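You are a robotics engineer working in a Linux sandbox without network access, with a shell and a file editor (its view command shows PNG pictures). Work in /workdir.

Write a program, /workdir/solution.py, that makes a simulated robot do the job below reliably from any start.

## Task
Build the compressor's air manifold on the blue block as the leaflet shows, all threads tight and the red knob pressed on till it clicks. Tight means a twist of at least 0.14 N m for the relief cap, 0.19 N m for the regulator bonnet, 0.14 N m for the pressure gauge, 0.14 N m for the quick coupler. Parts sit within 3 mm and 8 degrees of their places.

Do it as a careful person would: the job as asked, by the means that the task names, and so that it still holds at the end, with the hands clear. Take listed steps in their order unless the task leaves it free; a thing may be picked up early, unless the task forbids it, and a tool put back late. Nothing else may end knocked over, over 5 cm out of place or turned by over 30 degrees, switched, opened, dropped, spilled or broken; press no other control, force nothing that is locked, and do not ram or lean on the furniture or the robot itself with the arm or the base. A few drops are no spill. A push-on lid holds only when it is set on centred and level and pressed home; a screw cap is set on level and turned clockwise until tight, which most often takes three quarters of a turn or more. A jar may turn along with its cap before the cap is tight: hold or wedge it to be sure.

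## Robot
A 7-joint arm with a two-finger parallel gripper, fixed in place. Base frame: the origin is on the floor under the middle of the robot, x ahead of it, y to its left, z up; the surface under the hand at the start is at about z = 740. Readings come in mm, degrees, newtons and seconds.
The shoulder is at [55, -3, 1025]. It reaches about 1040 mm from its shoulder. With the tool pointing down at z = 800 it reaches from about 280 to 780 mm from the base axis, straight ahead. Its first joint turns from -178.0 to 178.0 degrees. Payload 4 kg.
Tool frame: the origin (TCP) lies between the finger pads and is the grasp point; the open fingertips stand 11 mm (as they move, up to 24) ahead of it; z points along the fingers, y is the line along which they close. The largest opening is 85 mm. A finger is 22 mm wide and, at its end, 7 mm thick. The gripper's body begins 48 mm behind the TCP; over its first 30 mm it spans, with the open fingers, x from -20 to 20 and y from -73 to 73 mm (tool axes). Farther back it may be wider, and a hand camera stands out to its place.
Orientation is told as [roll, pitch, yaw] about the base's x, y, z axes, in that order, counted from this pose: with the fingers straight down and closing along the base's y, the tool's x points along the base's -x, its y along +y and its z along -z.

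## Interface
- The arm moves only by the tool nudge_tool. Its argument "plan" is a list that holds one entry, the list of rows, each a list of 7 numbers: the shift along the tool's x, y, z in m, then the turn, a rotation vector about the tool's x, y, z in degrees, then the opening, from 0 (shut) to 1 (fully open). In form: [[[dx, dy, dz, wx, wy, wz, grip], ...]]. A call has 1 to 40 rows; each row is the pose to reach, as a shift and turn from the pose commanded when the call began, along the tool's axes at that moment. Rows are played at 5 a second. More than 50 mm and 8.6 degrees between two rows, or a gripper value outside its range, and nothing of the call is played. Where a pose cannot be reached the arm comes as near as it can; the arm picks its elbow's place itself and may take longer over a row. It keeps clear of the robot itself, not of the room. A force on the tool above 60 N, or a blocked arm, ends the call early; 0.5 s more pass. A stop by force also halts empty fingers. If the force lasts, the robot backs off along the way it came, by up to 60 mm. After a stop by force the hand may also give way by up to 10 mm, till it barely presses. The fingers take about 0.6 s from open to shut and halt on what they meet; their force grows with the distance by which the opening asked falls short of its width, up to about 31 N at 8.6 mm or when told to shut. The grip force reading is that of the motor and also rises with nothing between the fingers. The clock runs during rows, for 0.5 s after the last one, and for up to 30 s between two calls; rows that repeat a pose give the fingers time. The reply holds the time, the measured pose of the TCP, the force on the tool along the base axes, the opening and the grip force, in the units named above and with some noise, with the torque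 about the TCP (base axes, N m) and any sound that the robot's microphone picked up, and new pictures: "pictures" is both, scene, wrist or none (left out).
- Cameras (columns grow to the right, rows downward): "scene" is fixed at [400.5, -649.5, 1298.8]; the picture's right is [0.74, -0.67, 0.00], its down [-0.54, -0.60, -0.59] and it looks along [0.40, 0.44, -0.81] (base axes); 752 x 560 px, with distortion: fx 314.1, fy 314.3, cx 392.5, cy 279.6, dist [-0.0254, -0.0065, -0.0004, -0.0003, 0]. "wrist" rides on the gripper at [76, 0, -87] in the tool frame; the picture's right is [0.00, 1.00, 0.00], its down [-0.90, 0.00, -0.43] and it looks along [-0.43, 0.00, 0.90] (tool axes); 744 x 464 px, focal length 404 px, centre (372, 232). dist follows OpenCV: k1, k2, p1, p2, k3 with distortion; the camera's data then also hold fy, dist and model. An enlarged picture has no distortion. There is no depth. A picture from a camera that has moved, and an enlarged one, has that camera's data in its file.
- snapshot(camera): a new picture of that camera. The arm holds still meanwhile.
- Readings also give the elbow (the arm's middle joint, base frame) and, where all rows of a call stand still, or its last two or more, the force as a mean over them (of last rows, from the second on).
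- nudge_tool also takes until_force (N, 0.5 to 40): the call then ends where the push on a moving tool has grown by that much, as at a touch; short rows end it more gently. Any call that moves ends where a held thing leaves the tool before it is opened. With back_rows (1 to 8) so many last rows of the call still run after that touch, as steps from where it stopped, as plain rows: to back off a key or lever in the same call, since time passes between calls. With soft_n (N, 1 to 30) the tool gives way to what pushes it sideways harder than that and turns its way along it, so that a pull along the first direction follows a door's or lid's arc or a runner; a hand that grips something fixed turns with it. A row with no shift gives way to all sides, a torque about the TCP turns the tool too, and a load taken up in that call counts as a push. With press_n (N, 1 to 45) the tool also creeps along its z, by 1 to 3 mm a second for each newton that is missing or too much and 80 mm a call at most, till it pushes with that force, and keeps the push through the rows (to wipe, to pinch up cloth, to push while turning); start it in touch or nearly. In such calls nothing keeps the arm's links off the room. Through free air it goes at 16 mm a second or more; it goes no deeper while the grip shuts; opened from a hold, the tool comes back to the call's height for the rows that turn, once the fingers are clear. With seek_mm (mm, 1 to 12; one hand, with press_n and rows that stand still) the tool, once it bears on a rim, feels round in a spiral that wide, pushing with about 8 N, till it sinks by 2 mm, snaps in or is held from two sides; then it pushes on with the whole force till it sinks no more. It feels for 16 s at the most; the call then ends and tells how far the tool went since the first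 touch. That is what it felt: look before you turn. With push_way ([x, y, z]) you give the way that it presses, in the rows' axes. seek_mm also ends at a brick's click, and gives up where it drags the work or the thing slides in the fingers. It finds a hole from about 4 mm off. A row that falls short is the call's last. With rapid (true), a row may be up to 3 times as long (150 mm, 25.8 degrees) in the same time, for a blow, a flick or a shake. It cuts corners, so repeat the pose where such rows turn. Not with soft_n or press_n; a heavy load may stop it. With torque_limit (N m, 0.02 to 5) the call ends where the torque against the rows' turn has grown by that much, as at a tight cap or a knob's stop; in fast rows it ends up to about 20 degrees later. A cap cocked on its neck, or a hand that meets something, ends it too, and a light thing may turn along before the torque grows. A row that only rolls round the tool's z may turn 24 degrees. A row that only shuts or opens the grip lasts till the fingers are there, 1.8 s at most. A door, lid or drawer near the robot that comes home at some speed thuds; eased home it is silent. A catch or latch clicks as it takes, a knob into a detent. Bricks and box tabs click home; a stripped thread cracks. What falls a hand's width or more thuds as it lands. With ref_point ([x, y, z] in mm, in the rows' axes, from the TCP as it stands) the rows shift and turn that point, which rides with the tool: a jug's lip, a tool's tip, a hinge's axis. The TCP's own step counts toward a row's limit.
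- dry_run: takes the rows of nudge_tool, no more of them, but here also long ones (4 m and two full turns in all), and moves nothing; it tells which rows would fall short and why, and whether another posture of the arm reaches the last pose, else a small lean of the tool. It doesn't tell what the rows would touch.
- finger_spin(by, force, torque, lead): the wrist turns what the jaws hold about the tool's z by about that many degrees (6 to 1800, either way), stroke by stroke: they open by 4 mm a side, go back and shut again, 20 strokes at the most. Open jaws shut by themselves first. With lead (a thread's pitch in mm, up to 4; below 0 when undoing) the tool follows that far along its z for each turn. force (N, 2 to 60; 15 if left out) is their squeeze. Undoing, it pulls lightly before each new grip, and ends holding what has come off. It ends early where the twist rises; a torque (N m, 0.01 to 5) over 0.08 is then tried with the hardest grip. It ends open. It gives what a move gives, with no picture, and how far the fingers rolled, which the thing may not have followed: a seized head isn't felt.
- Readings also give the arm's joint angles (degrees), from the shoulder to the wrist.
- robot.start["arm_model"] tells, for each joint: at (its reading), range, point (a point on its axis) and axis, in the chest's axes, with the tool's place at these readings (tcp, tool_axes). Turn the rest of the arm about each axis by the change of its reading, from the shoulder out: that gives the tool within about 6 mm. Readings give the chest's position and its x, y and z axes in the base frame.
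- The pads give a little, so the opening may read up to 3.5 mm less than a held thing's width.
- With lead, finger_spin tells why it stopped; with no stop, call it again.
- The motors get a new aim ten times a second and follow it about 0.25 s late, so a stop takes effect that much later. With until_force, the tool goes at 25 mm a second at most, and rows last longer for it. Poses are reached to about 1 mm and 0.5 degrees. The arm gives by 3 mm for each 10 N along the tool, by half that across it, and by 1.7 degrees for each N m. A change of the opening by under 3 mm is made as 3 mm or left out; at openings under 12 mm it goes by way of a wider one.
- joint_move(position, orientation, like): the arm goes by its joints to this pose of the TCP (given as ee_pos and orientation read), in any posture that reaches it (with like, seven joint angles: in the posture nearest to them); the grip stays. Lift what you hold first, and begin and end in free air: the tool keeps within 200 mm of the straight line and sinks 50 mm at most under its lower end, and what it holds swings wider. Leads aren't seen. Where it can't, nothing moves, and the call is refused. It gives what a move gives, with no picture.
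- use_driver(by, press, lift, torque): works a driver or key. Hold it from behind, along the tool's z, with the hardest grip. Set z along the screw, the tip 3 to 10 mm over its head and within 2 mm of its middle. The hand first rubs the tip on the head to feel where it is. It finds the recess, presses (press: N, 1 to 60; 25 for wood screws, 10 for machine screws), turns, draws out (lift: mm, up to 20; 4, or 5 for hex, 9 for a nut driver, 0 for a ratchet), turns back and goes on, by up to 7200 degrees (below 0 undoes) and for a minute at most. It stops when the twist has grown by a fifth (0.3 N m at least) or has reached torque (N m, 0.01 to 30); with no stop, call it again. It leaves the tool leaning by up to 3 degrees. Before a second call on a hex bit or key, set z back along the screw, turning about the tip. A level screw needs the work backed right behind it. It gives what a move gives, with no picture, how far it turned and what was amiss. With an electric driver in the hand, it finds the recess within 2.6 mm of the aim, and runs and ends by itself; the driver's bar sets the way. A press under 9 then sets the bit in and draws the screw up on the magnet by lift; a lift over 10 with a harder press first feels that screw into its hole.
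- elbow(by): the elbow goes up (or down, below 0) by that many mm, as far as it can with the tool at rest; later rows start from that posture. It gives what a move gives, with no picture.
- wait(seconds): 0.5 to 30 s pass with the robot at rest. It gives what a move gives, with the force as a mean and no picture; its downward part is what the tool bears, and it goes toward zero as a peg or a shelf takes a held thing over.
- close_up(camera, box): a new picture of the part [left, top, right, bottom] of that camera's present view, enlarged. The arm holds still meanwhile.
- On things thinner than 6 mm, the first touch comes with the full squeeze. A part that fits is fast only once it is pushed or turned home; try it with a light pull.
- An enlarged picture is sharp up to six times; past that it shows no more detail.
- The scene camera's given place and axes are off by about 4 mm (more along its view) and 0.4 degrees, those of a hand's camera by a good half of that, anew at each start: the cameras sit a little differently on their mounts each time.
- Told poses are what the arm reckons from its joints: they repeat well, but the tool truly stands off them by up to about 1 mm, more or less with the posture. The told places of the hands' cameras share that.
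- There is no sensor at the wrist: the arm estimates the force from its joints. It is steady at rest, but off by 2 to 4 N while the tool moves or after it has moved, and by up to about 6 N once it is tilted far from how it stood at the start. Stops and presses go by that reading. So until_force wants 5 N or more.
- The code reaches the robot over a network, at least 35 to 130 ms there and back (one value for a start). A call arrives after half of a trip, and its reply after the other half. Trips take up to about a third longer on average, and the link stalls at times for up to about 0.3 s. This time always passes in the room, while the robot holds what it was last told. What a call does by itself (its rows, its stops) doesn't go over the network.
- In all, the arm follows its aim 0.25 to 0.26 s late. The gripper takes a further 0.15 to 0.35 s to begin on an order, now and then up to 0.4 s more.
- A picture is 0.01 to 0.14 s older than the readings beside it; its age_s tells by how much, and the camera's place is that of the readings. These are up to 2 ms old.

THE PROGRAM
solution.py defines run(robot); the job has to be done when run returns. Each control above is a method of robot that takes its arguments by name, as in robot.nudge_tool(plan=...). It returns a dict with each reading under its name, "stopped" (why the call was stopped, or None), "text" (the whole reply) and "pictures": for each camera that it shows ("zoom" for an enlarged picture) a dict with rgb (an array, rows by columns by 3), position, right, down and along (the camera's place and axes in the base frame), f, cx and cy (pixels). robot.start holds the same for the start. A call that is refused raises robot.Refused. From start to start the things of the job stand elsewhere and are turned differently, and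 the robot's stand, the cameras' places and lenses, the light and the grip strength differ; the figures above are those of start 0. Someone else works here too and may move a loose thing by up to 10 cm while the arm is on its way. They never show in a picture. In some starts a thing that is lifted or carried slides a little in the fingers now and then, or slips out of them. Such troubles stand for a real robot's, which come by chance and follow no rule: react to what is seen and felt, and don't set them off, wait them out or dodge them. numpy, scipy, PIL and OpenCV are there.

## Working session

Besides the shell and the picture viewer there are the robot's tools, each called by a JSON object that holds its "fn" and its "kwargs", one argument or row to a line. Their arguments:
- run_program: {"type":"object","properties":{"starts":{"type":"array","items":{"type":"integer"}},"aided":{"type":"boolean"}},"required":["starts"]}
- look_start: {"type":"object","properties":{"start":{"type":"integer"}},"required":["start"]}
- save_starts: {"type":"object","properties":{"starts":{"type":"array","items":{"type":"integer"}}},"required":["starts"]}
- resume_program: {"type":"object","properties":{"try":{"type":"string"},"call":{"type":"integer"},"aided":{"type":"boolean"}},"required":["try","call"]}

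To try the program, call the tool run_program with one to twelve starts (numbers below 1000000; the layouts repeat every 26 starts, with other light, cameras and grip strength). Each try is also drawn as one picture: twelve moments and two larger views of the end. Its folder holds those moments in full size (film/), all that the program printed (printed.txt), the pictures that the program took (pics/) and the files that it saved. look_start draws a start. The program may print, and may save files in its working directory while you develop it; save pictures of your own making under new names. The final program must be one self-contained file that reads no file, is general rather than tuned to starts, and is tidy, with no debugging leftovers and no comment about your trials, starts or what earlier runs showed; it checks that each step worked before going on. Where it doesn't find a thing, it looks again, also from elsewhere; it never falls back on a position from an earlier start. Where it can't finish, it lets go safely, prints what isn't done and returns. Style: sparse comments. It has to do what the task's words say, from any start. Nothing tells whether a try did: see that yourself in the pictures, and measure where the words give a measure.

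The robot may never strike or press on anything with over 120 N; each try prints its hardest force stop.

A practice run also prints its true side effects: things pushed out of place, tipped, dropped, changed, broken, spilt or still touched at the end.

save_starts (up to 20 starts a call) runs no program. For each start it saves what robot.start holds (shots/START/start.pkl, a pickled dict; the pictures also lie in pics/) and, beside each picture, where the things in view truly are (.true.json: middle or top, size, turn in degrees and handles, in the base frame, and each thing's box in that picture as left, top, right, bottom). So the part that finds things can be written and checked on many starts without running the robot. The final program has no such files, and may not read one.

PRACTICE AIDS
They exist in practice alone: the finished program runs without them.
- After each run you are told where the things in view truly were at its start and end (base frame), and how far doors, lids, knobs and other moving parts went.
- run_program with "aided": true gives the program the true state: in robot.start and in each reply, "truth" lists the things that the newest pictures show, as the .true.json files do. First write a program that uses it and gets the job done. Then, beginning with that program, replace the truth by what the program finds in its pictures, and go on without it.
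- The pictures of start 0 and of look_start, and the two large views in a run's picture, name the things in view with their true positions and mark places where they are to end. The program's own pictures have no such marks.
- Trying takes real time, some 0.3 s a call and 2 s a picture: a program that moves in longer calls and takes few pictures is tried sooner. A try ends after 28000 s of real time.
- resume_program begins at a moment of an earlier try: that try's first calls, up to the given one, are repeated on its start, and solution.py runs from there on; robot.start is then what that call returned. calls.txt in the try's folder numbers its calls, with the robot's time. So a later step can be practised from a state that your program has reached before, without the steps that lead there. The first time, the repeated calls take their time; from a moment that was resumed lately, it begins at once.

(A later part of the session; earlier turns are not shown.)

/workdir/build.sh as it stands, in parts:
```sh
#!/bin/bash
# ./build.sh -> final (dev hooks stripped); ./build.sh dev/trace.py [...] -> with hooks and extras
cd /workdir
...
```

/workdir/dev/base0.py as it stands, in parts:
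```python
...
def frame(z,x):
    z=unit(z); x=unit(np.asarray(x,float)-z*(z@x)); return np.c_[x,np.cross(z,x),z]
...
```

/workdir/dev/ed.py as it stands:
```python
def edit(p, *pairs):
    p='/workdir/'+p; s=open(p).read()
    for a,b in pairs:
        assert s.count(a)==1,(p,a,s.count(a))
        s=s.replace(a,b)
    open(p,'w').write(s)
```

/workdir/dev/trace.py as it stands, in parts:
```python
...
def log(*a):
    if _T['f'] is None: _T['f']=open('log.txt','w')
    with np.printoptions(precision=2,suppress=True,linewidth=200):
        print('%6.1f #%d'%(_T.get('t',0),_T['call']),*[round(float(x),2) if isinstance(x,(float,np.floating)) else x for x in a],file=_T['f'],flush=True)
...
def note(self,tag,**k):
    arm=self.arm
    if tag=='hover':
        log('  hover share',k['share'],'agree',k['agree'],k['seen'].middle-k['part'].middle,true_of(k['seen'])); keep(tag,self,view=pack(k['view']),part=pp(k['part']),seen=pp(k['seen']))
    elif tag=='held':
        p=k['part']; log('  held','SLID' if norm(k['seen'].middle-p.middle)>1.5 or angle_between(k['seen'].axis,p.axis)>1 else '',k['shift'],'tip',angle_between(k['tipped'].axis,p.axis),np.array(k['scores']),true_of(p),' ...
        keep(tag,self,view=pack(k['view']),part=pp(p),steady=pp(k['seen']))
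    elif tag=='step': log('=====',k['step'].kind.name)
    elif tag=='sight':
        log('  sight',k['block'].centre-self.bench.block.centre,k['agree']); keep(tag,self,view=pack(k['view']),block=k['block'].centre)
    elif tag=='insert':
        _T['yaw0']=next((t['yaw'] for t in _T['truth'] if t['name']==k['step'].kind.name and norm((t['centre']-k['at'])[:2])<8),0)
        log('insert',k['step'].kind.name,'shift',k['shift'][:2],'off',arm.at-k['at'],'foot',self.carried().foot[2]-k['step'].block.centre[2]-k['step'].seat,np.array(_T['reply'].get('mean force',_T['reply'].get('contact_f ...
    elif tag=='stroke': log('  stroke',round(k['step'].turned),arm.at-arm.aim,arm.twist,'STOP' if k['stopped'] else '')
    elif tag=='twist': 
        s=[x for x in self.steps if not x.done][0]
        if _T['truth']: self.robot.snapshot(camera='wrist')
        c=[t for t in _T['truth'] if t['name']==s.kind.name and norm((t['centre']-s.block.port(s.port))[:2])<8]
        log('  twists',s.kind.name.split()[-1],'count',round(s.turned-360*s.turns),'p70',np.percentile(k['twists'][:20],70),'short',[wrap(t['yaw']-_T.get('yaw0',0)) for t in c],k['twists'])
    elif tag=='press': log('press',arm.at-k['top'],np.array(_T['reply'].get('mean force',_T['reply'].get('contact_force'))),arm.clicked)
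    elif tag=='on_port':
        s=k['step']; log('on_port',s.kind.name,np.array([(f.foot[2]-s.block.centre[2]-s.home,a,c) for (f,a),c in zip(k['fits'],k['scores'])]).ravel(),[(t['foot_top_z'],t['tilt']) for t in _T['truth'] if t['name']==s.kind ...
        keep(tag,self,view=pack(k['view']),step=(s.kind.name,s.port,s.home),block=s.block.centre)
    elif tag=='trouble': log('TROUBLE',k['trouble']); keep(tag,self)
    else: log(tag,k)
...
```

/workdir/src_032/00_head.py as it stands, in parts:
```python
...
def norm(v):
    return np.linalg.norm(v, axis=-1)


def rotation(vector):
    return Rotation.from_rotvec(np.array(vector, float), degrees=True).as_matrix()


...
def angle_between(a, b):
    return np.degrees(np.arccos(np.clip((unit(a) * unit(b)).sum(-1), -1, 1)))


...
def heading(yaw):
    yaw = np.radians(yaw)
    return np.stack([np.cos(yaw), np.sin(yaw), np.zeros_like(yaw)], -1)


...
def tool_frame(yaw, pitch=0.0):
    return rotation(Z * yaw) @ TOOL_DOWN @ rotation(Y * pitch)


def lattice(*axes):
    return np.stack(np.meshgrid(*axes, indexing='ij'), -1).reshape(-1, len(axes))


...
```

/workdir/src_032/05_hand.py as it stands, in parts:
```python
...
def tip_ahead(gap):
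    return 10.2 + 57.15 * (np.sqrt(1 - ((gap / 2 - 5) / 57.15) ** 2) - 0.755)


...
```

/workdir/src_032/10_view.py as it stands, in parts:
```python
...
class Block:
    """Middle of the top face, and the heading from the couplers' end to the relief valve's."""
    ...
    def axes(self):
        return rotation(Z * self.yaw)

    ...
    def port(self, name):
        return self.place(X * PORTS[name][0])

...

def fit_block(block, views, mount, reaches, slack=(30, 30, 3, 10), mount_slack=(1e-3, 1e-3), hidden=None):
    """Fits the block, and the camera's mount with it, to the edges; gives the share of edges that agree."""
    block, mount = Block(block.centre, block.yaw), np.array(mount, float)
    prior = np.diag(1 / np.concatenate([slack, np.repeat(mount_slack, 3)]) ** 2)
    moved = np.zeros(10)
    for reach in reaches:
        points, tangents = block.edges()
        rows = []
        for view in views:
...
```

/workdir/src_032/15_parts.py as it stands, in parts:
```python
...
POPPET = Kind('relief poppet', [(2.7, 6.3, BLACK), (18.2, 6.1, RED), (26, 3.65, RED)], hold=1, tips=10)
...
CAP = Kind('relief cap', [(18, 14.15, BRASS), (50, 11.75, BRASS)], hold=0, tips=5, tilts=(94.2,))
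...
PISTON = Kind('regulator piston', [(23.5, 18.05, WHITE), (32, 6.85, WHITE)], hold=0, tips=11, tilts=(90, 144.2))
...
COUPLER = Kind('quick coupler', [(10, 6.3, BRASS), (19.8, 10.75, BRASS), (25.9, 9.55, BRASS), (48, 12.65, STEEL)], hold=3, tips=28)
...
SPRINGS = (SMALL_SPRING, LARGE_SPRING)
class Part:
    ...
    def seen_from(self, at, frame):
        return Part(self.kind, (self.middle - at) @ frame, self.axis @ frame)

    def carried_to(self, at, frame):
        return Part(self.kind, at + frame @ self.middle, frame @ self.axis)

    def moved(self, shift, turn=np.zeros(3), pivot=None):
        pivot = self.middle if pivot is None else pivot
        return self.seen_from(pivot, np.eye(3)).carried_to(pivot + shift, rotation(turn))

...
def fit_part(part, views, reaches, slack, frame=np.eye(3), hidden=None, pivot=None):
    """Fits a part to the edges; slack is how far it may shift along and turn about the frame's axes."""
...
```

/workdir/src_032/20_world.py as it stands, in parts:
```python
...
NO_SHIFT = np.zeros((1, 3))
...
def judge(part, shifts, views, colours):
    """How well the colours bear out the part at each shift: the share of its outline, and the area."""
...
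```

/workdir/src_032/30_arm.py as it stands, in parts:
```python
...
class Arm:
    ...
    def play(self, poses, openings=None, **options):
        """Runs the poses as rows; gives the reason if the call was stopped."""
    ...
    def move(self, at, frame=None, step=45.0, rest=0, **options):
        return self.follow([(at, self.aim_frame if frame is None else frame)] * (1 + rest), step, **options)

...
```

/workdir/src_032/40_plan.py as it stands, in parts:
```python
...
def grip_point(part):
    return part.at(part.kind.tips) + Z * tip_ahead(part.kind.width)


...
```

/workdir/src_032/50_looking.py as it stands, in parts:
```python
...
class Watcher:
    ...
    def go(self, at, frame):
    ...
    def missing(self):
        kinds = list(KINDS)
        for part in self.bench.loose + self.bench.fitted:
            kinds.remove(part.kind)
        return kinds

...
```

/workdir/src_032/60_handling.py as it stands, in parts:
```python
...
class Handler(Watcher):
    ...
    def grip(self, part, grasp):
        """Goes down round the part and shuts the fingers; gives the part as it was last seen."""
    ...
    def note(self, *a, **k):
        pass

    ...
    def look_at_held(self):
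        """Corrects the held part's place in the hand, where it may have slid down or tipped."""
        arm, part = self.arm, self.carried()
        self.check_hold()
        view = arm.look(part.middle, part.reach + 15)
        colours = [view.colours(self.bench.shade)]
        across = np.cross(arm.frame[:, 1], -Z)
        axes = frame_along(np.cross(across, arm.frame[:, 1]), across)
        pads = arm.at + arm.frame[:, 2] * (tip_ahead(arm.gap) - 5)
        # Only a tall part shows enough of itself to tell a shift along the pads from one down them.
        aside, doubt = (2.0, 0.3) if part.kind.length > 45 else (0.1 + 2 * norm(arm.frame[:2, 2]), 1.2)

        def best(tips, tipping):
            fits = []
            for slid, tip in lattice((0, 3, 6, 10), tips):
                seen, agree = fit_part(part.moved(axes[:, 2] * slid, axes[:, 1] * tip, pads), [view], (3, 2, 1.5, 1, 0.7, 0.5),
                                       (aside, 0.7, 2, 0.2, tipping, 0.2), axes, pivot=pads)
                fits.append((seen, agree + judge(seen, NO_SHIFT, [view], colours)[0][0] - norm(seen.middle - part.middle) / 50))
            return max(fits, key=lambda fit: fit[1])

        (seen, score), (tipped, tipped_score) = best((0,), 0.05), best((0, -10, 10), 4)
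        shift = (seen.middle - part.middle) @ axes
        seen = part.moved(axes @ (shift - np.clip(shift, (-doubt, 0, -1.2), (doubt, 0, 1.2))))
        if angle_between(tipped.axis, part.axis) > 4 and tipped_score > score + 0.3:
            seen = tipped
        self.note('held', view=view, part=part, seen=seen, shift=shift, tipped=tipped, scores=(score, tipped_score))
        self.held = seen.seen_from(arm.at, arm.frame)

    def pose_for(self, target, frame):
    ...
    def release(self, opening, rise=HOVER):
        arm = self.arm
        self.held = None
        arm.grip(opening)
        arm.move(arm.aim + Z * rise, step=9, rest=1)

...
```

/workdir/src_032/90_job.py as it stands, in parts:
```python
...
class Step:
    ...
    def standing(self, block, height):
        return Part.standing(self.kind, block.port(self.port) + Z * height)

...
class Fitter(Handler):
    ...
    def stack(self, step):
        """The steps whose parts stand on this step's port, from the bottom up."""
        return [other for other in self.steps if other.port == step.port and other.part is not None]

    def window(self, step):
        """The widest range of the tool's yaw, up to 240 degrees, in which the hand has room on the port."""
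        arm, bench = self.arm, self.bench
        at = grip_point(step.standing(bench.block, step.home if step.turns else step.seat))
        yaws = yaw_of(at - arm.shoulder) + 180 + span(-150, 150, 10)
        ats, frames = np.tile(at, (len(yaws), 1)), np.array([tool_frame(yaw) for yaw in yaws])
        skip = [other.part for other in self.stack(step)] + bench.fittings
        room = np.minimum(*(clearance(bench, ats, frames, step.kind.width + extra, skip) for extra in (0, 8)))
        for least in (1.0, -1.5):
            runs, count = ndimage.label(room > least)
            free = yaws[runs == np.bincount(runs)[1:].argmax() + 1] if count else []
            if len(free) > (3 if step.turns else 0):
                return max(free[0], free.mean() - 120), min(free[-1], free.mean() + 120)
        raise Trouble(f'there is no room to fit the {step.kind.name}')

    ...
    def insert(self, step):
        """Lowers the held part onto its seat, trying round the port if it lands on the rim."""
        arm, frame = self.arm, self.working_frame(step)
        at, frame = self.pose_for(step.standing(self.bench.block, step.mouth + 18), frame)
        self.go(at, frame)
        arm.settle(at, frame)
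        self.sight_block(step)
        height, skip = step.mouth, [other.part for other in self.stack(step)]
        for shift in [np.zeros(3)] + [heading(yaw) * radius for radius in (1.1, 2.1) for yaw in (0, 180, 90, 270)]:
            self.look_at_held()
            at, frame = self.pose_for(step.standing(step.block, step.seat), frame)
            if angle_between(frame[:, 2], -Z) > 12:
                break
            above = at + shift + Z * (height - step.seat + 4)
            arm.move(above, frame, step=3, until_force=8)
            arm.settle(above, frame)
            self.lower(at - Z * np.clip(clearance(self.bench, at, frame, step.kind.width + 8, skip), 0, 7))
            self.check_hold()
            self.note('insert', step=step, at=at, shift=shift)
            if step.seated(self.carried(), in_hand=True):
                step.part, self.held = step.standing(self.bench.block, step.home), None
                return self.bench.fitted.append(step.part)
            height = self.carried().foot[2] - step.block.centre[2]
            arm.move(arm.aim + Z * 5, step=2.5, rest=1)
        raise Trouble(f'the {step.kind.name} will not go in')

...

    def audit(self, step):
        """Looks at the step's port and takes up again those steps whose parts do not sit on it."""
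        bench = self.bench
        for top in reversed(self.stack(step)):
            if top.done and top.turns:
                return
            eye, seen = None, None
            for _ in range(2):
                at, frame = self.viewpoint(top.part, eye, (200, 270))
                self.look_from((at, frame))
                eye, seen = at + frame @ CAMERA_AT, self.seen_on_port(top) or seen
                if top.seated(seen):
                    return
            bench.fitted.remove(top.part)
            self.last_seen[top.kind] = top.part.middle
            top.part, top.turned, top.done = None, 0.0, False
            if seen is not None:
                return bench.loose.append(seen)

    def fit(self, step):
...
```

```bash
cd /workdir && cat dev/ed.py && python3 - <<'E'
import sys; sys.path.insert(0,'dev')
from ed import edit
edit('src/60_handling.py',
('''where it may have slid down or tipped."""''','''where it may have slid."""'''),
('''
        def best(tips, tipping):
            fits = []
            for slid, tip in lattice((0, 3, 6, 10), tips):
                seen, agree = fit_part(part.moved(axes[:, 2] * slid, axes[:, 1] * tip, pads), [view], (3, 2, 1.5, 1, 0.7, 0.5),
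                                       (aside, 0.7, 2, 0.2, tipping, 0.2), axes, pivot=pads)
                fits.append((seen, agree + judge(seen, NO_SHIFT, [view], colours)[0][0] - norm(seen.middle - part.middle) / 50))
            return max(fits, key=lambda fit: fit[1])

        (seen, score), (tipped, tipped_score) = best((0,), 0.05), best((0, -10, 10), 4)
        shift = (seen.middle - part.middle) @ axes
        seen = part.moved(axes @ (shift - np.clip(shift, (-doubt, 0, -1.2), (doubt, 0, 1.2))))
        if angle_between(tipped.axis, part.axis) > 4 and tipped_score > score + 0.3:
            seen = tipped
        self.note('held', view=view, part=part, seen=seen, shift=shift, tipped=tipped, scores=(score, tipped_score))
''','''        fits = [fit_part(part.moved(axes[:, 2] * slid), [view], (3, 2, 1.5, 1, 0.7, 0.5),
                         (aside, 0.7, 2, 0.2, 0.05, 0.2), axes, pivot=pads) for slid in (0, 3, 6, 10)]
        scores = [agree + judge(seen, NO_SHIFT, [view], colours)[0][0] - norm(seen.middle - part.middle) / 50 for seen, agree in fits]
        shift = (fits[np.argmax(scores)][0].middle - part.middle) @ axes
        seen = part.moved(axes @ (shift - np.clip(shift, (-doubt, 0, -1.2), (doubt, 0, 1.2))))
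        self.note('held', view=view, part=part, seen=seen, shift=shift, scores=max(scores))
'''))
edit('dev/trace.py',("""k['shift'],'tip',angle_between(k['tipped'].axis,p.axis),np.array(k['scores'])""","""k['shift'],k['scores']"""))
edit('src/90_job.py',
('''            if angle_between(frame[:, 2], -Z) > 12:
                break
''',''),
('''    def window(self, step):''','''    def window(self, step, spread=8):'''),
('''for extra in (0, 8)))''','''for extra in (0, spread)))'''),
('''    def audit(self, step):
        """Looks at the step's port and takes up again those steps whose parts do not sit on it."""
        bench = self.bench
        for top in reversed(self.stack(step)):
            if top.done and top.turns:
                return
            eye, seen = None, None
''','''    def straighten(self, step):
        """Stands up a part that may lean on its port, by shutting the fingers on it from two sides."""
        arm, width, (low, high) = self.arm, step.kind.width, self.window(step, 28)
        at, rise = grip_point(step.standing(step.block, step.home)), step.kind.length + 10
        for turn in (45, -45, 45):
            self.go(at + Z * rise, tool_frame(np.clip((low + high) / 2 + turn, low, high)))
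            arm.grip(width + 28)
            if not arm.move(at, step=4, rest=1, until_force=8):
                arm.play([(arm.aim, arm.aim_frame)] * 8, np.linspace(width + 24, width - 2, 8).tolist())
            self.release(width + 28, rise)

    def audit(self, step):
        """Looks at the step's port and takes up again those steps whose parts do not sit on it."""
        bench = self.bench
        if step.part is None and step.block is not None and step.kind in self.missing():
            # A part that has slipped out of the fingers may have dropped onto its port.
            step.part = step.standing(bench.block, step.home)
            bench.fitted.append(step.part)
        for top in reversed(self.stack(step)):
            if top.done and top.turns:
                return
            if top.kind in (POPPET, PISTON) + SPRINGS:
                self.straighten(top)
            eye, seen = None, None
'''))
E
grep -n "pivot\|def moved\|\.moved(" src/*.py | cut -c1-170
```

```text
def edit(p, *pairs):
    p='/workdir/'+p; s=open(p).read()
    for a,b in pairs:
        assert s.count(a)==1,(p,a,s.count(a))
        s=s.replace(a,b)
    open(p,'w').write(s)
src/15_parts.py:73:    def moved(self, shift, turn=np.zeros(3), pivot=None):
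src/15_parts.py:74:        pivot = self.middle if pivot is None else pivot
src/15_parts.py:75:        return self.seen_from(pivot, np.eye(3)).carried_to(pivot + shift, rotation(turn))
src/15_parts.py:127:def fit_part(part, views, reaches, slack, frame=np.eye(3), hidden=None, pivot=None):
src/15_parts.py:130:    moved, pivot = np.zeros(6), part.middle if pivot is None else pivot
src/15_parts.py:140:                turn = np.radians(np.cross(points[seen] - pivot, gradient))
src/15_parts.py:148:        part, pivot = part.moved(frame @ step[:3], frame @ step[3:], pivot), pivot + frame @ step[:3]
src/60_handling.py:114:        fits = [fit_part(part.moved(axes[:, 2] * slid), [view], (3, 2, 1.5, 1, 0.7, 0.5),
src/60_handling.py:115:                         (aside, 0.7, 2, 0.2, 0.05, 0.2), axes, pivot=pads) for slid in (0, 3, 6, 10)]
src/60_handling.py:118:        seen = part.moved(axes @ (shift - np.clip(shift, (-doubt, 0, -1.2), (doubt, 0, 1.2))))
src/60_handling.py:164:                self.bench.loose.append(part.moved((arm.at - start) * [1, 1, 0]))
src/90_job.py:228:        fits = [fit_part(part.moved(Z * rise), [view], (2, 1.5, 1, 0.7, 0.5), (0.5, 0.5, 3, 2, 2, 0.1),
```

```bash
cd /workdir && python3 - <<'E'
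import sys; sys.path.insert(0,'dev')
from ed import edit
edit('src/15_parts.py',
('''    def moved(self, shift, turn=np.zeros(3), pivot=None):
        pivot = self.middle if pivot is None else pivot
        return self.seen_from(pivot, np.eye(3)).carried_to(pivot + shift, rotation(turn))
''','''    def moved(self, shift, turn=np.zeros(3)):
        return Part(self.kind, self.middle + shift, rotation(turn) @ self.axis)
'''),
(', hidden=None, pivot=None):',', hidden=None):'),
('    moved, pivot = np.zeros(6), part.middle if pivot is None else pivot\n','    moved = np.zeros(6)\n'),
('points[seen] - pivot,','points[seen] - part.middle,'),
('part, pivot = part.moved(frame @ step[:3], frame @ step[3:], pivot), pivot + frame @ step[:3]','part = part.moved(frame @ step[:3], frame @ step[3:])'))
edit('src/60_handling.py',
('''        pads = arm.at + arm.frame[:, 2] * (tip_ahead(arm.gap) - 5)
''',''),
(', axes, pivot=pads) for slid',', axes) for slid'))
edit('src/90_job.py',
('''        if step.part is None and step.block is not None and step.kind in self.missing():
            # A part that has slipped out of the fingers may have dropped onto its port.
''','''        lost = step.part is None and step.block is not None and step.kind in self.missing()
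        # A part that was last seen over its port may have dropped onto it.
        if lost and norm((self.last_seen[step.kind] - bench.block.port(step.port))[:2]) < 20:
'''))
E
cat > dev/inject2.py <<'E'

# deliberate faults at the ports: a wrong aim for a whole insertion, or a part let go over its port
_I=dict(rng=None,seen=set(),drop=False)
def _rng(w):
    if _I['rng'] is None: _I['rng']=np.random.default_rng(int(abs(w.robot.start['pictures']['scene']['position'][0])*1000))
    return _I['rng']
_sight=Fitter.sight_block
def sight_block(self,step):
    _sight(self,step); rng=_rng(self); _I['drop']=False
    if self.held is None or step in _I['seen']: return
    _I['seen'].add(step); u=rng.random(); p=0.6 if step.kind is CAP else 0.3 if step.kind is not COUPLER else 0.15
    if u<p:
        d=heading(rng.uniform(0,360))*rng.uniform(4,7); step.block=Block(step.block.centre+d,step.block.yaw); log('FAULT aim',step.kind.name,d)
    elif u<p+0.3: _I['drop']=True
Fitter.sight_block=sight_block
_lower=Fitter.lower
def lower(self,at):
    if not _I['drop']: return _lower(self,at)
    _I['drop']=False; arm=self.arm; rng=_rng(self); dz=rng.uniform(-6,10)
    arm.move(arm.aim+Z*dz,step=3,rest=1,until_force=6); log('FAULT drop',self.held.kind.name,dz)
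    arm.grip(min(85,arm.gap+12)); arm.move(arm.aim+Z*70,step=15); arm.play([(arm.aim,arm.aim_frame)]*4,[0]*4)
Fitter.lower=lower
_sb=Fitter.straighten
def straighten(self,step):
    _sb(self,step); log('STRAIGHTEN',step.kind.name)
Fitter.straighten=straighten
E
./build.sh dev/trace.py dev/inject2.py
```

```text
2123 solution.py
```

{"fn": "run_program", "kwargs": {
  "starts": [126,0,1,2,3,4,5,6,7,8,9,11],
  "aided": true
}}

```text
start 126: the program ran to its end; ended at 2082 s after 1355 calls; force stops 0; side effects: none; picture: runs/038_start126/film.png
truly, at the start (base frame, mm): relief poppet middle [679.0, 134.0, 753.0], turned -167.0 degrees; small spring middle [739.0, 49.0, 776.0], turned -180.0 degrees; valve pin middle [571.0, 39.0, 755.0], turned 26.0 degrees; regulator piston middle [562.0, 113.0, 756.0], turned 102.0 degrees; large spring middle [726.0, -41.0, 780.0], turned -171.0 degrees; relief cap middle [840.0, 112.0, 753.0], turned -54.0 degrees; regulator bonnet middle [528.0, -479.0, 763.0], turned -131.0 degrees; regulator knob middle [737.0, -205.0, 752.0], turned -177.0 degrees; pressure gauge middle [671.0, -244.0, 760.0], turned 65.0 degrees; quick coupler middle [548.0, -327.0, 752.0], turned -146.0 degrees; quick coupler middle [559.0, -554.0, 752.0], turned 153.0 degrees
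truly, at the end (base frame, mm): relief cap middle [605.0, -58.0, 804.0], turned 49.0 degrees; regulator bonnet middle [605.0, -124.0, 816.0], turned -33.0 degrees; regulator knob middle [605.0, -124.0, 855.0], turned -177.0 degrees; pressure gauge middle [605.0, -200.0, 787.0], turned 54.0 degrees; quick coupler middle [605.0, -260.0, 791.0], turned -38.0 degrees; quick coupler middle [605.0, -310.0, 791.0], turned -54.0 degrees

start 0: the program ran to its end; ended at 2206 s after 1515 calls; force stops 0; side effects: none; picture: runs/038_start0/film.png
truly, at the start (base frame, mm): relief poppet middle [521.0, -45.0, 746.0], turned -92.0 degrees; small spring middle [719.0, 103.0, 776.0], turned -160.0 degrees; valve pin middle [861.0, 155.0, 755.0], turned -132.0 degrees; regulator piston middle [789.0, 153.0, 756.0], turned -33.0 degrees; large spring middle [725.0, 1.0, 780.0], turned 176.0 degrees; relief cap middle [591.0, 87.0, 753.0], turned -44.0 degrees; regulator bonnet middle [734.0, -137.0, 763.0], turned -162.0 degrees; regulator knob middle [654.0, -145.0, 752.0], turned 52.0 degrees; pressure gauge middle [596.0, -336.0, 760.0], turned 133.0 degrees; quick coupler middle [687.0, -451.0, 752.0], turned -28.0 degrees; quick coupler middle [537.0, -471.0, 752.0], turned 113.0 degrees
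truly, at the end (base frame, mm): relief cap middle [605.0, -8.0, 804.0], turned -13.0 degrees; regulator bonnet middle [605.0, -74.0, 816.0], turned -31.0 degrees; regulator knob middle [605.0, -74.0, 855.0], turned 46.0 degrees; pressure gauge middle [605.0, -150.0, 787.0], turned 77.0 degrees; quick coupler middle [605.0, -260.0, 791.0], turned 76.0 degrees; quick coupler middle [605.0, -210.0, 791.0], turned -6.0 degrees

start 1: the program ran to its end; ended at 1780 s after 1139 calls; force stops 0; side effects: none; picture: runs/038_start1/film.png
truly, at the start (base frame, mm): relief poppet middle [335.0, -593.0, 753.0], turned 25.0 degrees; small spring middle [532.0, -473.0, 776.0], turned 136.0 degrees; valve pin middle [391.0, -547.0, 755.0], turned 103.0 degrees; regulator piston middle [259.0, -486.0, 756.0], turned -6.0 degrees; large spring middle [512.0, -523.0, 780.0], turned 136.0 degrees; relief cap middle [624.0, -336.0, 753.0], turned -179.0 degrees; regulator bonnet middle [32.0, -673.0, 763.0], turned 144.0 degrees; regulator knob middle [127.0, -758.0, 752.0], turned 13.0 degrees; pressure gauge middle [195.0, -584.0, 760.0], turned 30.0 degrees; quick coupler middle [243.0, -695.0, 753.0], turned -104.0 degrees; quick coupler middle [452.0, -609.0, 752.0], turned 1.0 degrees
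truly, at the end (base frame, mm): relief cap middle [422.0, -433.0, 804.0], turned 132.0 degrees; regulator bonnet middle [375.0, -480.0, 816.0], turned -152.0 degrees; regulator knob middle [375.0, -480.0, 855.0], turned -39.0 degrees; pressure gauge middle [322.0, -534.0, 787.0], turned 12.0 degrees; quick coupler middle [279.0, -576.0, 791.0], turned 46.0 degrees; quick coupler middle [244.0, -612.0, 791.0], turned 60.0 degrees

start 2: the program ran to its end; ended at 2228 s after 1286 calls; force stops 0; side effects: none; picture: runs/038_start2/film.png
truly, at the start (base frame, mm): relief poppet middle [738.0, 330.0, 753.0], turned 46.0 degrees; small spring middle [736.0, 205.0, 776.0], turned -176.0 degrees; valve pin middle [654.0, -90.0, 755.0], turned -160.0 degrees; regulator piston middle [458.0, 111.0, 756.0], turned -15.0 degrees; large spring middle [729.0, 94.0, 780.0], turned 178.0 degrees; relief cap middle [623.0, 280.0, 753.0], turned 115.0 degrees; regulator bonnet middle [539.0, -367.0, 763.0], turned -142.0 degrees; regulator knob middle [649.0, -417.0, 752.0], turned -148.0 degrees; pressure gauge middle [652.0, 178.0, 760.0], turned 14.0 degrees; quick coupler middle [542.0, -219.0, 752.0], turned -29.0 degrees; quick coupler middle [683.0, -16.0, 752.0], turned -151.0 degrees
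truly, at the end (base frame, mm): relief poppet middle [605.0, 91.0, 795.0], turned 67.0 degrees; valve pin middle [654.0, -90.0, 755.0], turned -160.0 degrees; regulator piston middle [458.0, 111.0, 756.0], turned -15.0 degrees; large spring middle [729.0, 94.0, 780.0], turned 178.0 degrees; relief cap middle [455.0, -63.0, 765.0], turned -5.0 degrees; regulator bonnet middle [539.0, -367.0, 763.0], turned -142.0 degrees; regulator knob middle [649.0, -417.0, 752.0], turned -148.0 degrees; pressure gauge middle [652.0, 178.0, 760.0], turned 14.0 degrees; quick coupler middle [542.0, -219.0, 752.0], turned -29.0 degrees; quick coupler middle [683.0, -16.0, 752.0], turned -151.0 degrees
Trouble: the small spring is nowhere to be seen.
Not done: small spring, relief cap, valve pin, regulator piston, large spring, regulator bonnet, regulator knob, pressure gauge, quick coupler, quick coupler

start 3: the program ran to its end; ended at 985 s after 592 calls; force stops 0; side effects: none; picture: runs/038_start3/film.png
truly, at the start (base frame, mm): relief poppet middle [677.0, -259.0, 753.0], turned -143.0 degrees; small spring middle [727.0, 6.0, 776.0], turned -157.0 degrees; valve pin middle [639.0, -24.0, 755.0], turned -178.0 degrees; regulator piston middle [566.0, 104.0, 756.0], turned 72.0 degrees; large spring middle [725.0, -130.0, 780.0], turned 180.0 degrees; relief cap middle [780.0, 103.0, 753.0], turned 79.0 degrees; regulator bonnet middle [744.0, -277.0, 763.0], turned -79.0 degrees; regulator knob middle [726.0, -561.0, 752.0], turned 121.0 degrees; pressure gauge middle [617.0, -448.0, 760.0], turned 87.0 degrees; quick coupler middle [688.0, -407.0, 752.0], turned -91.0 degrees; quick coupler middle [541.0, -526.0, 752.0], turned 165.0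 degrees
truly, at the end (base frame, mm): relief poppet middle [605.0, -108.0, 795.0], turned -145.0 degrees; small spring middle [605.0, -108.0, 812.0], turned -145.0 degrees; valve pin middle [639.0, -24.0, 755.0], turned -178.0 degrees; large spring middle [725.0, -130.0, 780.0], turned 180.0 degrees; relief cap middle [504.0, -184.0, 765.0], turned 44.0 degrees; regulator bonnet middle [744.0, -277.0, 763.0], turned -79.0 degrees; regulator knob middle [726.0, -561.0, 752.0], turned 121.0 degrees; pressure gauge middle [617.0, -448.0, 760.0], turned 87.0 degrees; quick coupler middle [688.0, -407.0, 752.0], turned -91.0 degrees; quick coupler middle [541.0, -526.0, 752.0], turned 165.0 degrees
Trouble: there is no room to fit the relief poppet.
Not done: relief poppet, small spring, relief cap, valve pin, regulator piston, large spring, regulator bonnet, regulator knob, pressure gauge, quick coupler, quick coupler

start 4: the program ran to its end; ended at 2004 s after 1327 calls; force stops 0; side effects: none; picture: runs/038_start4/film.png
truly, at the start (base frame, mm): relief poppet middle [794.0, 69.0, 746.0], turned 147.0 degrees; small spring middle [735.0, 118.0, 776.0], turned -170.0 degrees; valve pin middle [669.0, 207.0, 755.0], turned -64.0 degrees; regulator piston middle [489.0, 193.0, 756.0], turned 92.0 degrees; large spring middle [725.0, 23.0, 780.0], turned -160.0 degrees; relief cap middle [664.0, 10.0, 753.0], turned -14.0 degrees; regulator bonnet middle [539.0, -436.0, 763.0], turned 59.0 degrees; regulator knob middle [823.0, -460.0, 752.0], turned -83.0 degrees; pressure gauge middle [784.0, -213.0, 761.0], turned -69.0 degrees; quick coupler middle [764.0, -145.0, 753.0], turned 18.0 degrees; quick coupler middle [600.0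, -474.0, 752.0], turned 131.0 degrees
truly, at the end (base frame, mm): relief cap middle [605.0, -8.0, 804.0], turned -22.0 degrees; regulator bonnet middle [605.0, -74.0, 816.0], turned -27.0 degrees; regulator knob middle [605.0, -74.0, 855.0], turned -154.0 degrees; pressure gauge middle [605.0, -150.0, 787.0], turned -67.0 degrees; quick coupler middle [605.0, -210.0, 791.0], turned -80.0 degrees; quick coupler middle [605.0, -260.0, 791.0], turned 13.0 degrees

start 5: the program ran to its end; ended at 1717 s after 1119 calls; force stops 0; side effects: none; picture: runs/038_start5/film.png
truly, at the start (base frame, mm): relief poppet middle [672.0, 432.0, 753.0], turned 82.0 degrees; small spring middle [712.0, 277.0, 776.0], turned 176.0 degrees; valve pin middle [546.0, 111.0, 755.0], turned 108.0 degrees; regulator piston middle [555.0, 237.0, 756.0], turned 27.0 degrees; large spring middle [731.0, 194.0, 780.0], turned -177.0 degrees; relief cap middle [572.0, 393.0, 753.0], turned -88.0 degrees; regulator bonnet middle [666.0, -82.0, 763.0], turned 73.0 degrees; regulator knob middle [450.0, 72.0, 752.0], turned -79.0 degrees; pressure gauge middle [740.0, 38.0, 760.0], turned -104.0 degrees; quick coupler middle [541.0, -274.0, 752.0], turned 106.0 degrees; quick coupler middle [787.0, -224.0, 752.0], turned 81.0 degrees
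truly, at the end (base frame, mm): relief cap middle [605.0, 192.0, 804.0], turned -84.0 degrees; regulator bonnet middle [605.0, 126.0, 816.0], turned -109.0 degrees; regulator knob middle [605.0, 126.0, 855.0], turned -84.0 degrees; pressure gauge middle [605.0, 50.0, 787.0], turned -163.0 degrees; quick coupler middle [605.0, -10.0, 791.0], turned -110.0 degrees; quick coupler middle [605.0, -60.0, 791.0], turned -106.0 degrees

start 6: the program ran to its end; ended at 2786 s after 1808 calls; force stops 0; side effects: none; picture: runs/038_start6/film.png
truly, at the start (base frame, mm): relief poppet middle [764.0, 220.0, 753.0], turned 75.0 degrees; small spring middle [728.0, 135.0, 776.0], turned 168.0 degrees; valve pin middle [695.0, 182.0, 755.0], turned 17.0 degrees; regulator piston middle [678.0, -60.0, 756.0], turned -140.0 degrees; large spring middle [725.0, 20.0, 780.0], turned 179.0 degrees; relief cap middle [576.0, 168.0, 753.0], turned -156.0 degrees; regulator bonnet middle [666.0, -289.0, 763.0], turned 88.0 degrees; regulator knob middle [600.0, -404.0, 752.0], turned 102.0 degrees; pressure gauge middle [659.0, 75.0, 760.0], turned -84.0 degrees; quick coupler middle [771.0, -59.0, 752.0], turned -6.0 degrees; quick coupler middle [771.0, -425.0, 752.0], turned 55.0 degrees
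truly, at the end (base frame, mm): relief cap middle [605.0, 42.0, 804.0], turned 0.0 degrees; regulator bonnet middle [605.0, -24.0, 816.0], turned 82.0 degrees; regulator knob middle [605.0, -24.0, 855.0], turned 108.0 degrees; pressure gauge middle [605.0, -100.0, 787.0], turned -114.0 degrees; quick coupler middle [605.0, -160.0, 791.0], turned -85.0 degrees; quick coupler middle [605.0, -210.0, 791.0], turned -112.0 degrees

start 7: the program ran to its end; ended at 2266 s after 1518 calls; force stops 0; side effects: none; picture: runs/038_start7/film.png
truly, at the start (base frame, mm): relief poppet middle [543.0, -116.0, 753.0], turned -132.0 degrees; small spring middle [714.0, 97.0, 776.0], turned -180.0 degrees; valve pin middle [656.0, 169.0, 755.0], turned 180.0 degrees; regulator piston middle [453.0, -110.0, 756.0], turned -16.0 degrees; large spring middle [729.0, -49.0, 780.0], turned -169.0 degrees; relief cap middle [860.0, 67.0, 753.0], turned -123.0 degrees; regulator bonnet middle [741.0, -198.0, 763.0], turned 70.0 degrees; regulator knob middle [664.0, -409.0, 752.0], turned -55.0 degrees; pressure gauge middle [711.0, -140.0, 760.0], turned 45.0 degrees; quick coupler middle [684.0, -546.0, 752.0], turned 25.0 degrees; quick coupler middle [651.0, -222.0, 752.0], turned -105.0 degrees
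truly, at the end (base frame, mm): relief cap middle [605.0, -58.0, 804.0], turned 62.0 degrees; regulator bonnet middle [605.0, -124.0, 816.0], turned -5.0 degrees; regulator knob middle [605.0, -124.0, 855.0], turned -5.0 degrees; pressure gauge middle [605.0, -200.0, 787.0], turned -55.0 degrees; quick coupler middle [605.0, -310.0, 791.0], turned -6.0 degrees; quick coupler middle [605.0, -260.0, 791.0], turned -17.0 degrees

start 8: the program ran to its end; ended at 1801 s after 1207 calls; force stops 0; side effects: none; picture: runs/038_start8/film.png
truly, at the start (base frame, mm): relief poppet middle [534.0, -128.0, 753.0], turned -85.0 degrees; small spring middle [720.0, 144.0, 776.0], turned 153.0 degrees; valve pin middle [768.0, 11.0, 755.0], turned -154.0 degrees; regulator piston middle [612.0, 252.0, 756.0], turned 51.0 degrees; large spring middle [718.0, 15.0, 780.0], turned -179.0 degrees; relief cap middle [559.0, 34.0, 753.0], turned 5.0 degrees; regulator bonnet middle [732.0, -135.0, 763.0], turned -20.0 degrees; regulator knob middle [793.0, -368.0, 752.0], turned -87.0 degrees; pressure gauge middle [692.0, -498.0, 760.0], turned 21.0 degrees; quick coupler middle [559.0, -72.0, 752.0], turned 88.0 degrees; quick coupler middle [678.0, -275.0, 752.0], turned -111.0 degrees
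truly, at the end (base frame, mm): relief cap middle [605.0, -8.0, 804.0], turned -42.0 degrees; regulator bonnet middle [605.0, -74.0, 816.0], turned -46.0 degrees; regulator knob middle [605.0, -74.0, 855.0], turned -48.0 degrees; pressure gauge middle [605.0, -150.0, 787.0], turned 18.0 degrees; quick coupler middle [605.0, -210.0, 791.0], turned -58.0 degrees; quick coupler middle [605.0, -260.0, 791.0], turned -35.0 degrees

start 9: the program ran to its end; ended at 2190 s after 1481 calls; force stops 0; side effects: none; picture: runs/038_start9/film.png
truly, at the start (base frame, mm): relief poppet middle [654.0, 40.0, 753.0], turned 167.0 degrees; small spring middle [732.0, 202.0, 776.0], turned -176.0 degrees; valve pin middle [717.0, -28.0, 755.0], turned -153.0 degrees; regulator piston middle [559.0, 204.0, 756.0], turned 108.0 degrees; large spring middle [725.0, 95.0, 780.0], turned -169.0 degrees; relief cap middle [675.0, 240.0, 753.0], turned -56.0 degrees; regulator bonnet middle [520.0, -253.0, 763.0], turned -171.0 degrees; regulator knob middle [762.0, -90.0, 752.0], turned -63.0 degrees; pressure gauge middle [659.0, -405.0, 760.0], turned 126.0 degrees; quick coupler middle [775.0, -311.0, 753.0], turned 31.0 degrees; quick coupler middle [599.0, -397.0, 752.0], turned -83.0 degrees; manifold leaflet middle [917.0, -91.0, 873.0], turned -91.0 degrees
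truly, at the end (base frame, mm): relief cap middle [605.0, 92.0, 804.0], turned 1.0 degrees; regulator bonnet middle [605.0, 26.0, 816.0], turned 77.0 degrees; regulator knob middle [605.0, 26.0, 855.0], turned -60.0 degrees; pressure gauge middle [605.0, -50.0, 787.0], turned 140.0 degrees; quick coupler middle [605.0, -160.0, 791.0], turned -121.0 degrees; quick coupler middle [605.0, -110.0, 791.0], turned -28.0 degrees

start 11: the program ran to its end; ended at 2033 s after 1319 calls; force stops 0; side effects: none; picture: runs/038_start11/film.png
truly, at the start (base frame, mm): relief poppet middle [797.0, 361.0, 753.0], turned 138.0 degrees; small spring middle [728.0, 267.0, 776.0], turned 157.0 degrees; valve pin middle [714.0, 63.0, 755.0], turned -39.0 degrees; regulator piston middle [505.0, 30.0, 756.0], turned 92.0 degrees; large spring middle [725.0, 170.0, 780.0], turned 180.0 degrees; relief cap middle [666.0, 380.0, 753.0], turned -174.0 degrees; regulator bonnet middle [845.0, -236.0, 763.0], turned -47.0 degrees; regulator knob middle [607.0, -179.0, 752.0], turned -9.0 degrees; pressure gauge middle [627.0, -227.0, 760.0], turned -12.0 degrees; quick coupler middle [768.0, -99.0, 752.0], turned 123.0 degrees; quick coupler middle [563.0, -60.0, 754.0], turned -95.0 degrees; long slat middle [525.0, -445.0, 751.0], turned -90.0 degrees; long slat middle [581.0, -445.0, 751.0], turned -90.0 degrees
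truly, at the end (base frame, mm): relief cap middle [605.0, 192.0, 804.0], turned -2.0 degrees; regulator bonnet middle [605.0, 126.0, 816.0], turned -96.0 degrees; regulator knob middle [605.0, 126.0, 855.0], turned 1.0 degrees; pressure gauge middle [605.0, 50.0, 787.0], turned -177.0 degrees; quick coupler middle [605.0, -60.0, 791.0], turned -54.0 degrees; quick coupler middle [605.0, -10.0, 791.0], turned -106.0 degrees
```

```bash
cd /workdir && for s in 126 0 1 4 5 6 7 8 9 11; do echo "--- $s"; grep -E "FAULT|TROUBLE|SEARCH|CRASH|hemmed" runs/038_start$s/log.txt | sed -E 's/^ *[0-9.]+ //; s/regulator |relief |quick |pressure //g; s/\[.*\]//; s/the //' | tr '\n' ';' | cut -c1-1100; echo; done
```

```text
--- 126
#81 FAULT aim small spring ;#162 TROUBLE small spring will not go in;#304 FAULT aim cap ;#388 TROUBLE cap will not go in;#591 FAULT aim large spring ;#671 TROUBLE large spring will not go in;#748 TROUBLE bonnet slipped out;#777 SEARCH bonnet ;#982 FAULT drop gauge -4.71;#985 TROUBLE gauge slipped out;

--- 0
#109 FAULT drop poppet -1.49;#112 TROUBLE poppet slipped out;#166 FAULT drop small spring -3.41;#169 TROUBLE small spring slipped out;#244 FAULT aim cap ;#326 TROUBLE cap will not go in;#498 FAULT drop valve pin 1.09;#501 TROUBLE valve pin slipped out;#558 FAULT aim piston ;#637 TROUBLE piston will not go in;#797 FAULT drop bonnet 8.57;#800 TROUBLE bonnet slipped out;#885 FAULT aim knob ;#964 TROUBLE knob will not go in;#1042 FAULT drop gauge -4.8;#1045 TROUBLE gauge slipped out;#1211 FAULT aim coupler ;#1289 TROUBLE coupler will not go in;#1443 FAULT drop coupler 9.57;#1446 TROUBLE coupler slipped out;

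--- 1
#164 FAULT aim cap ;#246 TROUBLE cap will not go in;#453 FAULT drop large spring 2.01;#456 TROUBLE large spring slipped out;#648 FAULT drop knob 3.5;#651 TROUBLE knob slipped out;#686 FAULT aim gauge ;#765 TROUBLE gauge will not go in;#933 FAULT drop coupler 4.89;#936 TROUBLE coupler slipped out;#1065 FAULT drop coupler 7.71;#1068 TROUBLE coupler slipped out;

--- 4
#112 FAULT drop poppet -0.84;#115 TROUBLE poppet slipped out;#257 FAULT drop cap 0.77;#260 TROUBLE cap slipped out;#354 FAULT drop valve pin -3.33;#357 TROUBLE valve pin slipped out;#419 FAULT aim large spring ;#493 TROUBLE large spring will not go in;#610 FAULT drop bonnet -4.22;#613 TROUBLE bonnet slipped out;#732 FAULT drop knob 1.27;#735 TROUBLE knob slipped out;#997 FAULT drop coupler 4.38;#1000 TROUBLE coupler slipped out;#1149 FAULT aim coupler ;#1230 TROUBLE coupler will not go in;

--- 5
#163 FAULT aim cap ;#379 FAULT drop large spring 2.01;#382 TROUBLE large spring slipped out;#571 FAULT drop knob 3.5;#574 TROUBLE knob slipped out;#609 FAULT aim gauge ;#690 TROUBLE gauge will not go in;#889 FAULT drop coupler 4.89;#892 TROUBLE coupler slipped out;#1047 FAULT drop coupler 7.71;#1050 TROUBLE coupler slipped out;

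--- 6
#108 FAULT drop small spring 3.65;#111 TROUBLE small spring slipped out;#214 FAULT aim cap ;#657 FAULT aim valve pin ;#738 TROUBLE valve pin will not go in;#840 FAULT drop large spring -1.6;#843 TROUBLE large spring slipped out;#950 FAULT aim bonnet ;#1029 TROUBLE bonnet will not go in;#1172 FAULT drop knob -4.33;#1175 TROUBLE knob slipped out;#1368 FAULT aim coupler ;#1449 TROUBLE coupler will not go in;#1625 FAULT aim coupler ;#1706 TROUBLE coupler will not go in;

--- 7
#107 FAULT drop small spring 3.65;#110 TROUBLE small spring slipped out;#218 FAULT aim cap ;#301 TROUBLE cap will not go in;#440 FAULT aim valve pin ;#514 TROUBLE valve pin will not go in;#615 FAULT drop large spring -1.6;#618 TROUBLE large spring slipped out;#723 FAULT aim bonnet ;#891 FAULT drop knob -4.33;#894 TROUBLE knob slipped out;#1092 FAULT aim coupler ;#1170 TROUBLE coupler will not go in;#1345 FAULT aim coupler ;#1424 TROUBLE coupler will not go in;

--- 8
#257 FAULT aim valve pin ;#338 TROUBLE valve pin will not go in;#529 FAULT drop bonnet 3.69;#532 TROUBLE bonnet slipped out;#592 hemmed {'name': 'coupler'};#870 FAULT aim coupler ;#949 TROUBLE coupler will not go in;#1133 FAULT drop coupler 3.86;#1136 TROUBLE coupler slipped out;

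--- 9
#49 FAULT aim poppet ;#124 TROUBLE poppet will not go in;#194 FAULT drop small spring -0.83;#197 TROUBLE small spring slipped out;#308 FAULT drop cap 8.24;#311 TROUBLE cap slipped out;#401 FAULT aim valve pin ;#480 TROUBLE valve pin will not go in;#549 FAULT drop piston -3.35;#552 TROUBLE piston slipped out;#600 FAULT aim large spring ;#679 TROUBLE large spring will not go in;#802 FAULT aim bonnet ;#884 TROUBLE bonnet will not go in;#1027 FAULT drop knob 2.62;#1030 TROUBLE knob slipped out;#1411 FAULT drop coupler 4.76;#1414 TROUBLE coupler slipped out;

--- 11
#130 FAULT aim small spring ;#226 FAULT aim cap ;#408 FAULT drop piston 8.85;#411 TROUBLE piston slipped out;#550 FAULT aim bonnet ;#715 FAULT drop knob -3.1;#718 TROUBLE knob slipped out;#813 FAULT aim gauge ;#894 TROUBLE gauge will not go in;#1098 FAULT drop coupler 3.45;#1101 TROUBLE coupler slipped out;
```

```bash
cd /workdir && for s in 2 3; do echo "--- $s"; grep -A400 -m1 "FAULT" runs/038_start$s/log.txt | grep -vE "held|hover|  sight|insert .* shift \[.*[1-9]\.1" | cut -c1-210 | head -48; done
```

```text
--- 2
 143.9 #83 FAULT drop relief poppet 2.9
 149.1 #86 TROUBLE the relief poppet slipped out
 189.0 #106 STRAIGHTEN relief poppet
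 192.3 #109 on_port relief poppet [1.3  0.9  1.26 1.95 0.91 1.3  3.47 0.76 1.08 7.81 0.59 0.89] [([782.0, 808.0], 0)]
 192.3 #109 ===== relief poppet
 195.7 #112 on_port relief poppet [1.9  0.92 1.25 2.69 0.92 1.27 3.93 0.93 1.3  7.14 0.59 0.95] [([782.0, 808.0], 0)]
 195.7 #112 ===== small spring
 200.2 #115   recognise small spring 1.63 0.84
 200.2 #116 inspect small spring tb [ 0.1  0.5 -0.9] tilt 0/0 moved [ 0.3 -0.   0. ]
 218.9 #129 pick small spring cost 3.63 lean 0 slant 0 w 12.2 gap 11.8 grip 22.5 J [ 20.  70.  15.  28. -14.  83.  27.]
 231.4 #140 FAULT drop small spring 6.98
 237.7 #143 TROUBLE the small spring slipped out
 277.1 #163 STRAIGHTEN small spring
 280.4 #166 on_port small spring [0.13 0.89 1.11 1.83 0.81 1.02 5.35 0.57 0.69 8.16 0.71 0.81] [([800.0, 824.0], 0)]
 280.4 #166 ===== small spring
 284.2 #169 on_port small spring [0.8  0.92 0.95 2.48 0.95 1.01 4.93 0.81 0.87 8.25 0.74 0.73] [([800.0, 824.0], 0)]
 284.2 #169 ===== relief cap
 289.1 #172   recognise relief cap 1.92 0.97
 289.1 #173 inspect relief cap tb [-0.3  0.4 -1.5] tilt 94/94 moved [ 0.8 -0.   0. ]
 308.4 #186 pick relief cap cost 4.81 lean 34 slant 60 w 23.5 gap 23.7 grip 23.5 J [48. 66. 14. 52. 21. 73. 65.]
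 328.8 #198   recognise relief cap 1.84 0.86
 328.8 #199 inspect relief cap tb [-0.2  0.  -0.9] tilt 0/0 moved [ 0.5  0.3 -0. ]
 343.4 #209 pick relief cap cost 2.12 lean 0 slant 0 w 28.3 gap 27.4 grip 23.6 J [ -8.  35.   2. 115.  -3.  30.  72.]
 349.8 #214 FAULT aim relief cap [-5.34 -1.72  0.  ]
 364.5 #223 insert relief cap shift [0. 0.] off [ 0.35 -0.27  6.6 ] foot 6.59 [-0.5  0.5  2.7]
 448.2 #296 TROUBLE the relief cap will not go in
 499.8 #324 STRAIGHTEN small spring
 503.3 #327 on_port small spring [-0.48  0.56 -0.46  2.81  0.41 -0.55  5.9   0.37 -0.51  8.9   0.42 -0.43] []
 506.5 #329 on_port small spring [ 0.19  0.36 -0.33  3.66  0.26 -0.36  5.26  0.26 -0.36  8.55  0.13 -0.43] []
 543.9 #347 STRAIGHTEN relief poppet
 547.0 #350 on_port relief poppet [0.56 0.89 1.37 1.16 0.9  1.37 6.24 0.62 0.99 6.9  0.65 1.01] [([782.0, 808.0], 0)]
 547.0 #350 ===== small spring
 552.2 #354   STOCK gone [] new [] missing ['small spring']
 584.6 #375   STOCK gone [] new [('small spring', 'tb [-192.2  422.3    5. ] tilt 0/90')] missing []
 584.6 #375 SEARCH small spring []
 595.8 #378   recognise small spring 0.08 0.38
 595.8 #379   STOCK gone [] new [] missing ['small spring']
 595.8 #379 inspect small spring LOST
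 602.7 #384   STOCK gone [] new [] missing ['small spring']
 633.2 #403   STOCK gone [] new [] missing ['small spring']
 633.2 #403 SEARCH small spring ['small spring']
 651.9 #409   STOCK gone [] new [] missing ['small spring']
 677.8 #427   STOCK gone [] new [] missing ['small spring']
 677.8 #427 SEARCH small spring ['small spring']
 696.4 #433   STOCK gone [] new [] missing ['small spring']
 723.6 #452   STOCK gone [] new [] missing ['small spring']
 723.6 #452 SEARCH small spring ['small spring']
 739.9 #457   STOCK gone [] new [] missing ['small spring']
--- 3
 131.0 #80 FAULT aim small spring [-1.44  5.35  0.  ]
 141.5 #88 insert small spring shift [0. 0.] off [0.61 0.9  6.8 ] foot 6.8 [0.8 1.6 1.4]
 173.4 #115 on_port small spring [-0.4   0.47  0.76  3.79  0.43  0.62  6.    0.45  0.56  8.8   0.33  0.36] [([800.0, 824.0], 0)]
 173.4 #115 ===== relief cap
 179.2 #118   recognise relief cap 1.78 0.93
 179.2 #119 inspect relief cap tb [-0.4 -0.2 -1.3] tilt 94/94 moved [ 0.2  0.3 -0. ]
 200.3 #133 pick relief cap cost 3.57 lean 11 slant 105 w 23.5 gap 23.6 grip 25.7 J [ -4.  78. -51.  26.  40.  80.  64.]
 221.8 #146   recognise relief cap 1.78 0.9
 221.8 #147 inspect relief cap tb [ 0.3  0.  -1.3] tilt 94/94 moved [2.5 0.9 0. ]
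 239.2 #160 pick relief cap cost 4.73 lean 34 slant 60 w 23.5 gap 23.2 grip 25.8 J [-60.  59. -24.  76.  -5.  71. -46.]
 257.9 #172   recognise relief cap 1.87 0.93
 257.9 #173 inspect relief cap tb [ 0.  -0.5 -0.7] tilt 0/0 moved [-0.2  0.4 -0. ]
 263.4 #178 TROUBLE the relief cap is not where it was
 304.1 #198 STRAIGHTEN small spring
 309.3 #202 on_port small spring [0.39 0.29 0.2  3.   0.26 0.27 5.72 0.25 0.19 9.1  0.25 0.15] [([800.0, 824.0], 0)]
 312.1 #204 on_port small spring [0.12 0.38 0.45 2.13 0.31 0.35 5.59 0.37 0.34 8.77 0.35 0.27] [([800.0, 824.0], 0)]
 349.0 #222 STRAIGHTEN relief poppet
 352.1 #225 on_port relief poppet [-0.5   0.8   0.33  2.88  0.78  0.37  6.48  0.8   0.29  9.86  0.7   0.01] [([782.0, 808.0], 0)]
 355.4 #227 on_port relief poppet [0.72 0.85 0.26 2.06 0.88 0.22 6.31 0.91 0.23 7.44 0.94 0.28] [([782.0, 808.0], 0)]
 355.4 #227 ===== relief poppet
 363.1 #232   STOCK gone ['relief cap'] new [('relief cap', 'tb [-0.1 -1.  -0.7] tilt 0/0'), ('small spring', 'tb [-11.5 -10.1  23.3] tilt 0/0')] missing ['relief poppet']
 391.4 #249   STOCK gone ['small spring'] new [] missing ['relief poppet', 'small spring']
 391.4 #249 SEARCH relief poppet ['relief poppet', 'small spring']
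 403.1 #253   STOCK gone [] new [('small spring', 'tb [ 4.1 -9.9 23.3] tilt 0/0')] missing ['relief poppet']
 436.4 #271   STOCK gone ['small spring'] new [('small spring', 'tb [ -6.2 -11.7  23.3] tilt 0/0')] missing ['relief poppet']
 436.4 #271 SEARCH relief poppet ['relief poppet']
 447.2 #275   STOCK gone ['small spring'] new [('small spring', 'tb [ 5.4 -9.2 23.3] tilt 0/0')] missing ['relief poppet']
 473.2 #293   STOCK gone ['small spring'] new [] missing ['relief poppet', 'small spring']
 473.2 #293 SEARCH relief poppet ['relief poppet', 'small spring']
 483.9 #297   STOCK gone [] new [('small spring', 'tb [ 0.4 37.9 29.2] tilt 0/90')] missing ['relief poppet']
 505.1 #314   STOCK gone [] new [] missing ['relief poppet']
 505.1 #314 SEARCH relief poppet ['relief poppet']
 514.0 #318   STOCK gone [] new [] missing ['relief poppet']
 539.4 #337   STOCK gone [] new [] missing ['relief poppet']
 539.4 #337 SEARCH relief poppet ['relief poppet']
 547.9 #341   STOCK gone [] new [] missing ['relief poppet']
 575.8 #359   STOCK gone [] new [] missing ['relief poppet']
 575.8 #359 SEARCH relief poppet ['relief poppet']
 585.1 #363   STOCK gone [] new [] missing ['relief poppet']
 620.8 #384   STOCK gone [] new [] missing ['relief poppet']
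 620.8 #384 SEARCH relief poppet ['relief poppet']
 620.8 #384 TROUBLE the relief poppet is nowhere to be seen
 663.8 #404 STRAIGHTEN relief poppet
 667.0 #407 on_port relief poppet [-0.15  0.82  0.35  3.39  0.8   0.38  6.25  0.83  0.34  9.19  0.72  0.08] [([782.0, 808.0], 0)]
 670.3 #409 on_port relief poppet [0.83 0.87 0.23 1.99 0.9  0.23 5.89 0.9  0.24 8.27 0.77 0.13] [([782.0, 808.0], 0)]
 670.3 #409 ===== relief poppet
 678.4 #414   STOCK gone [] new [] missing ['relief poppet']
 706.5 #432   STOCK gone [] new [] missing ['relief poppet']
```

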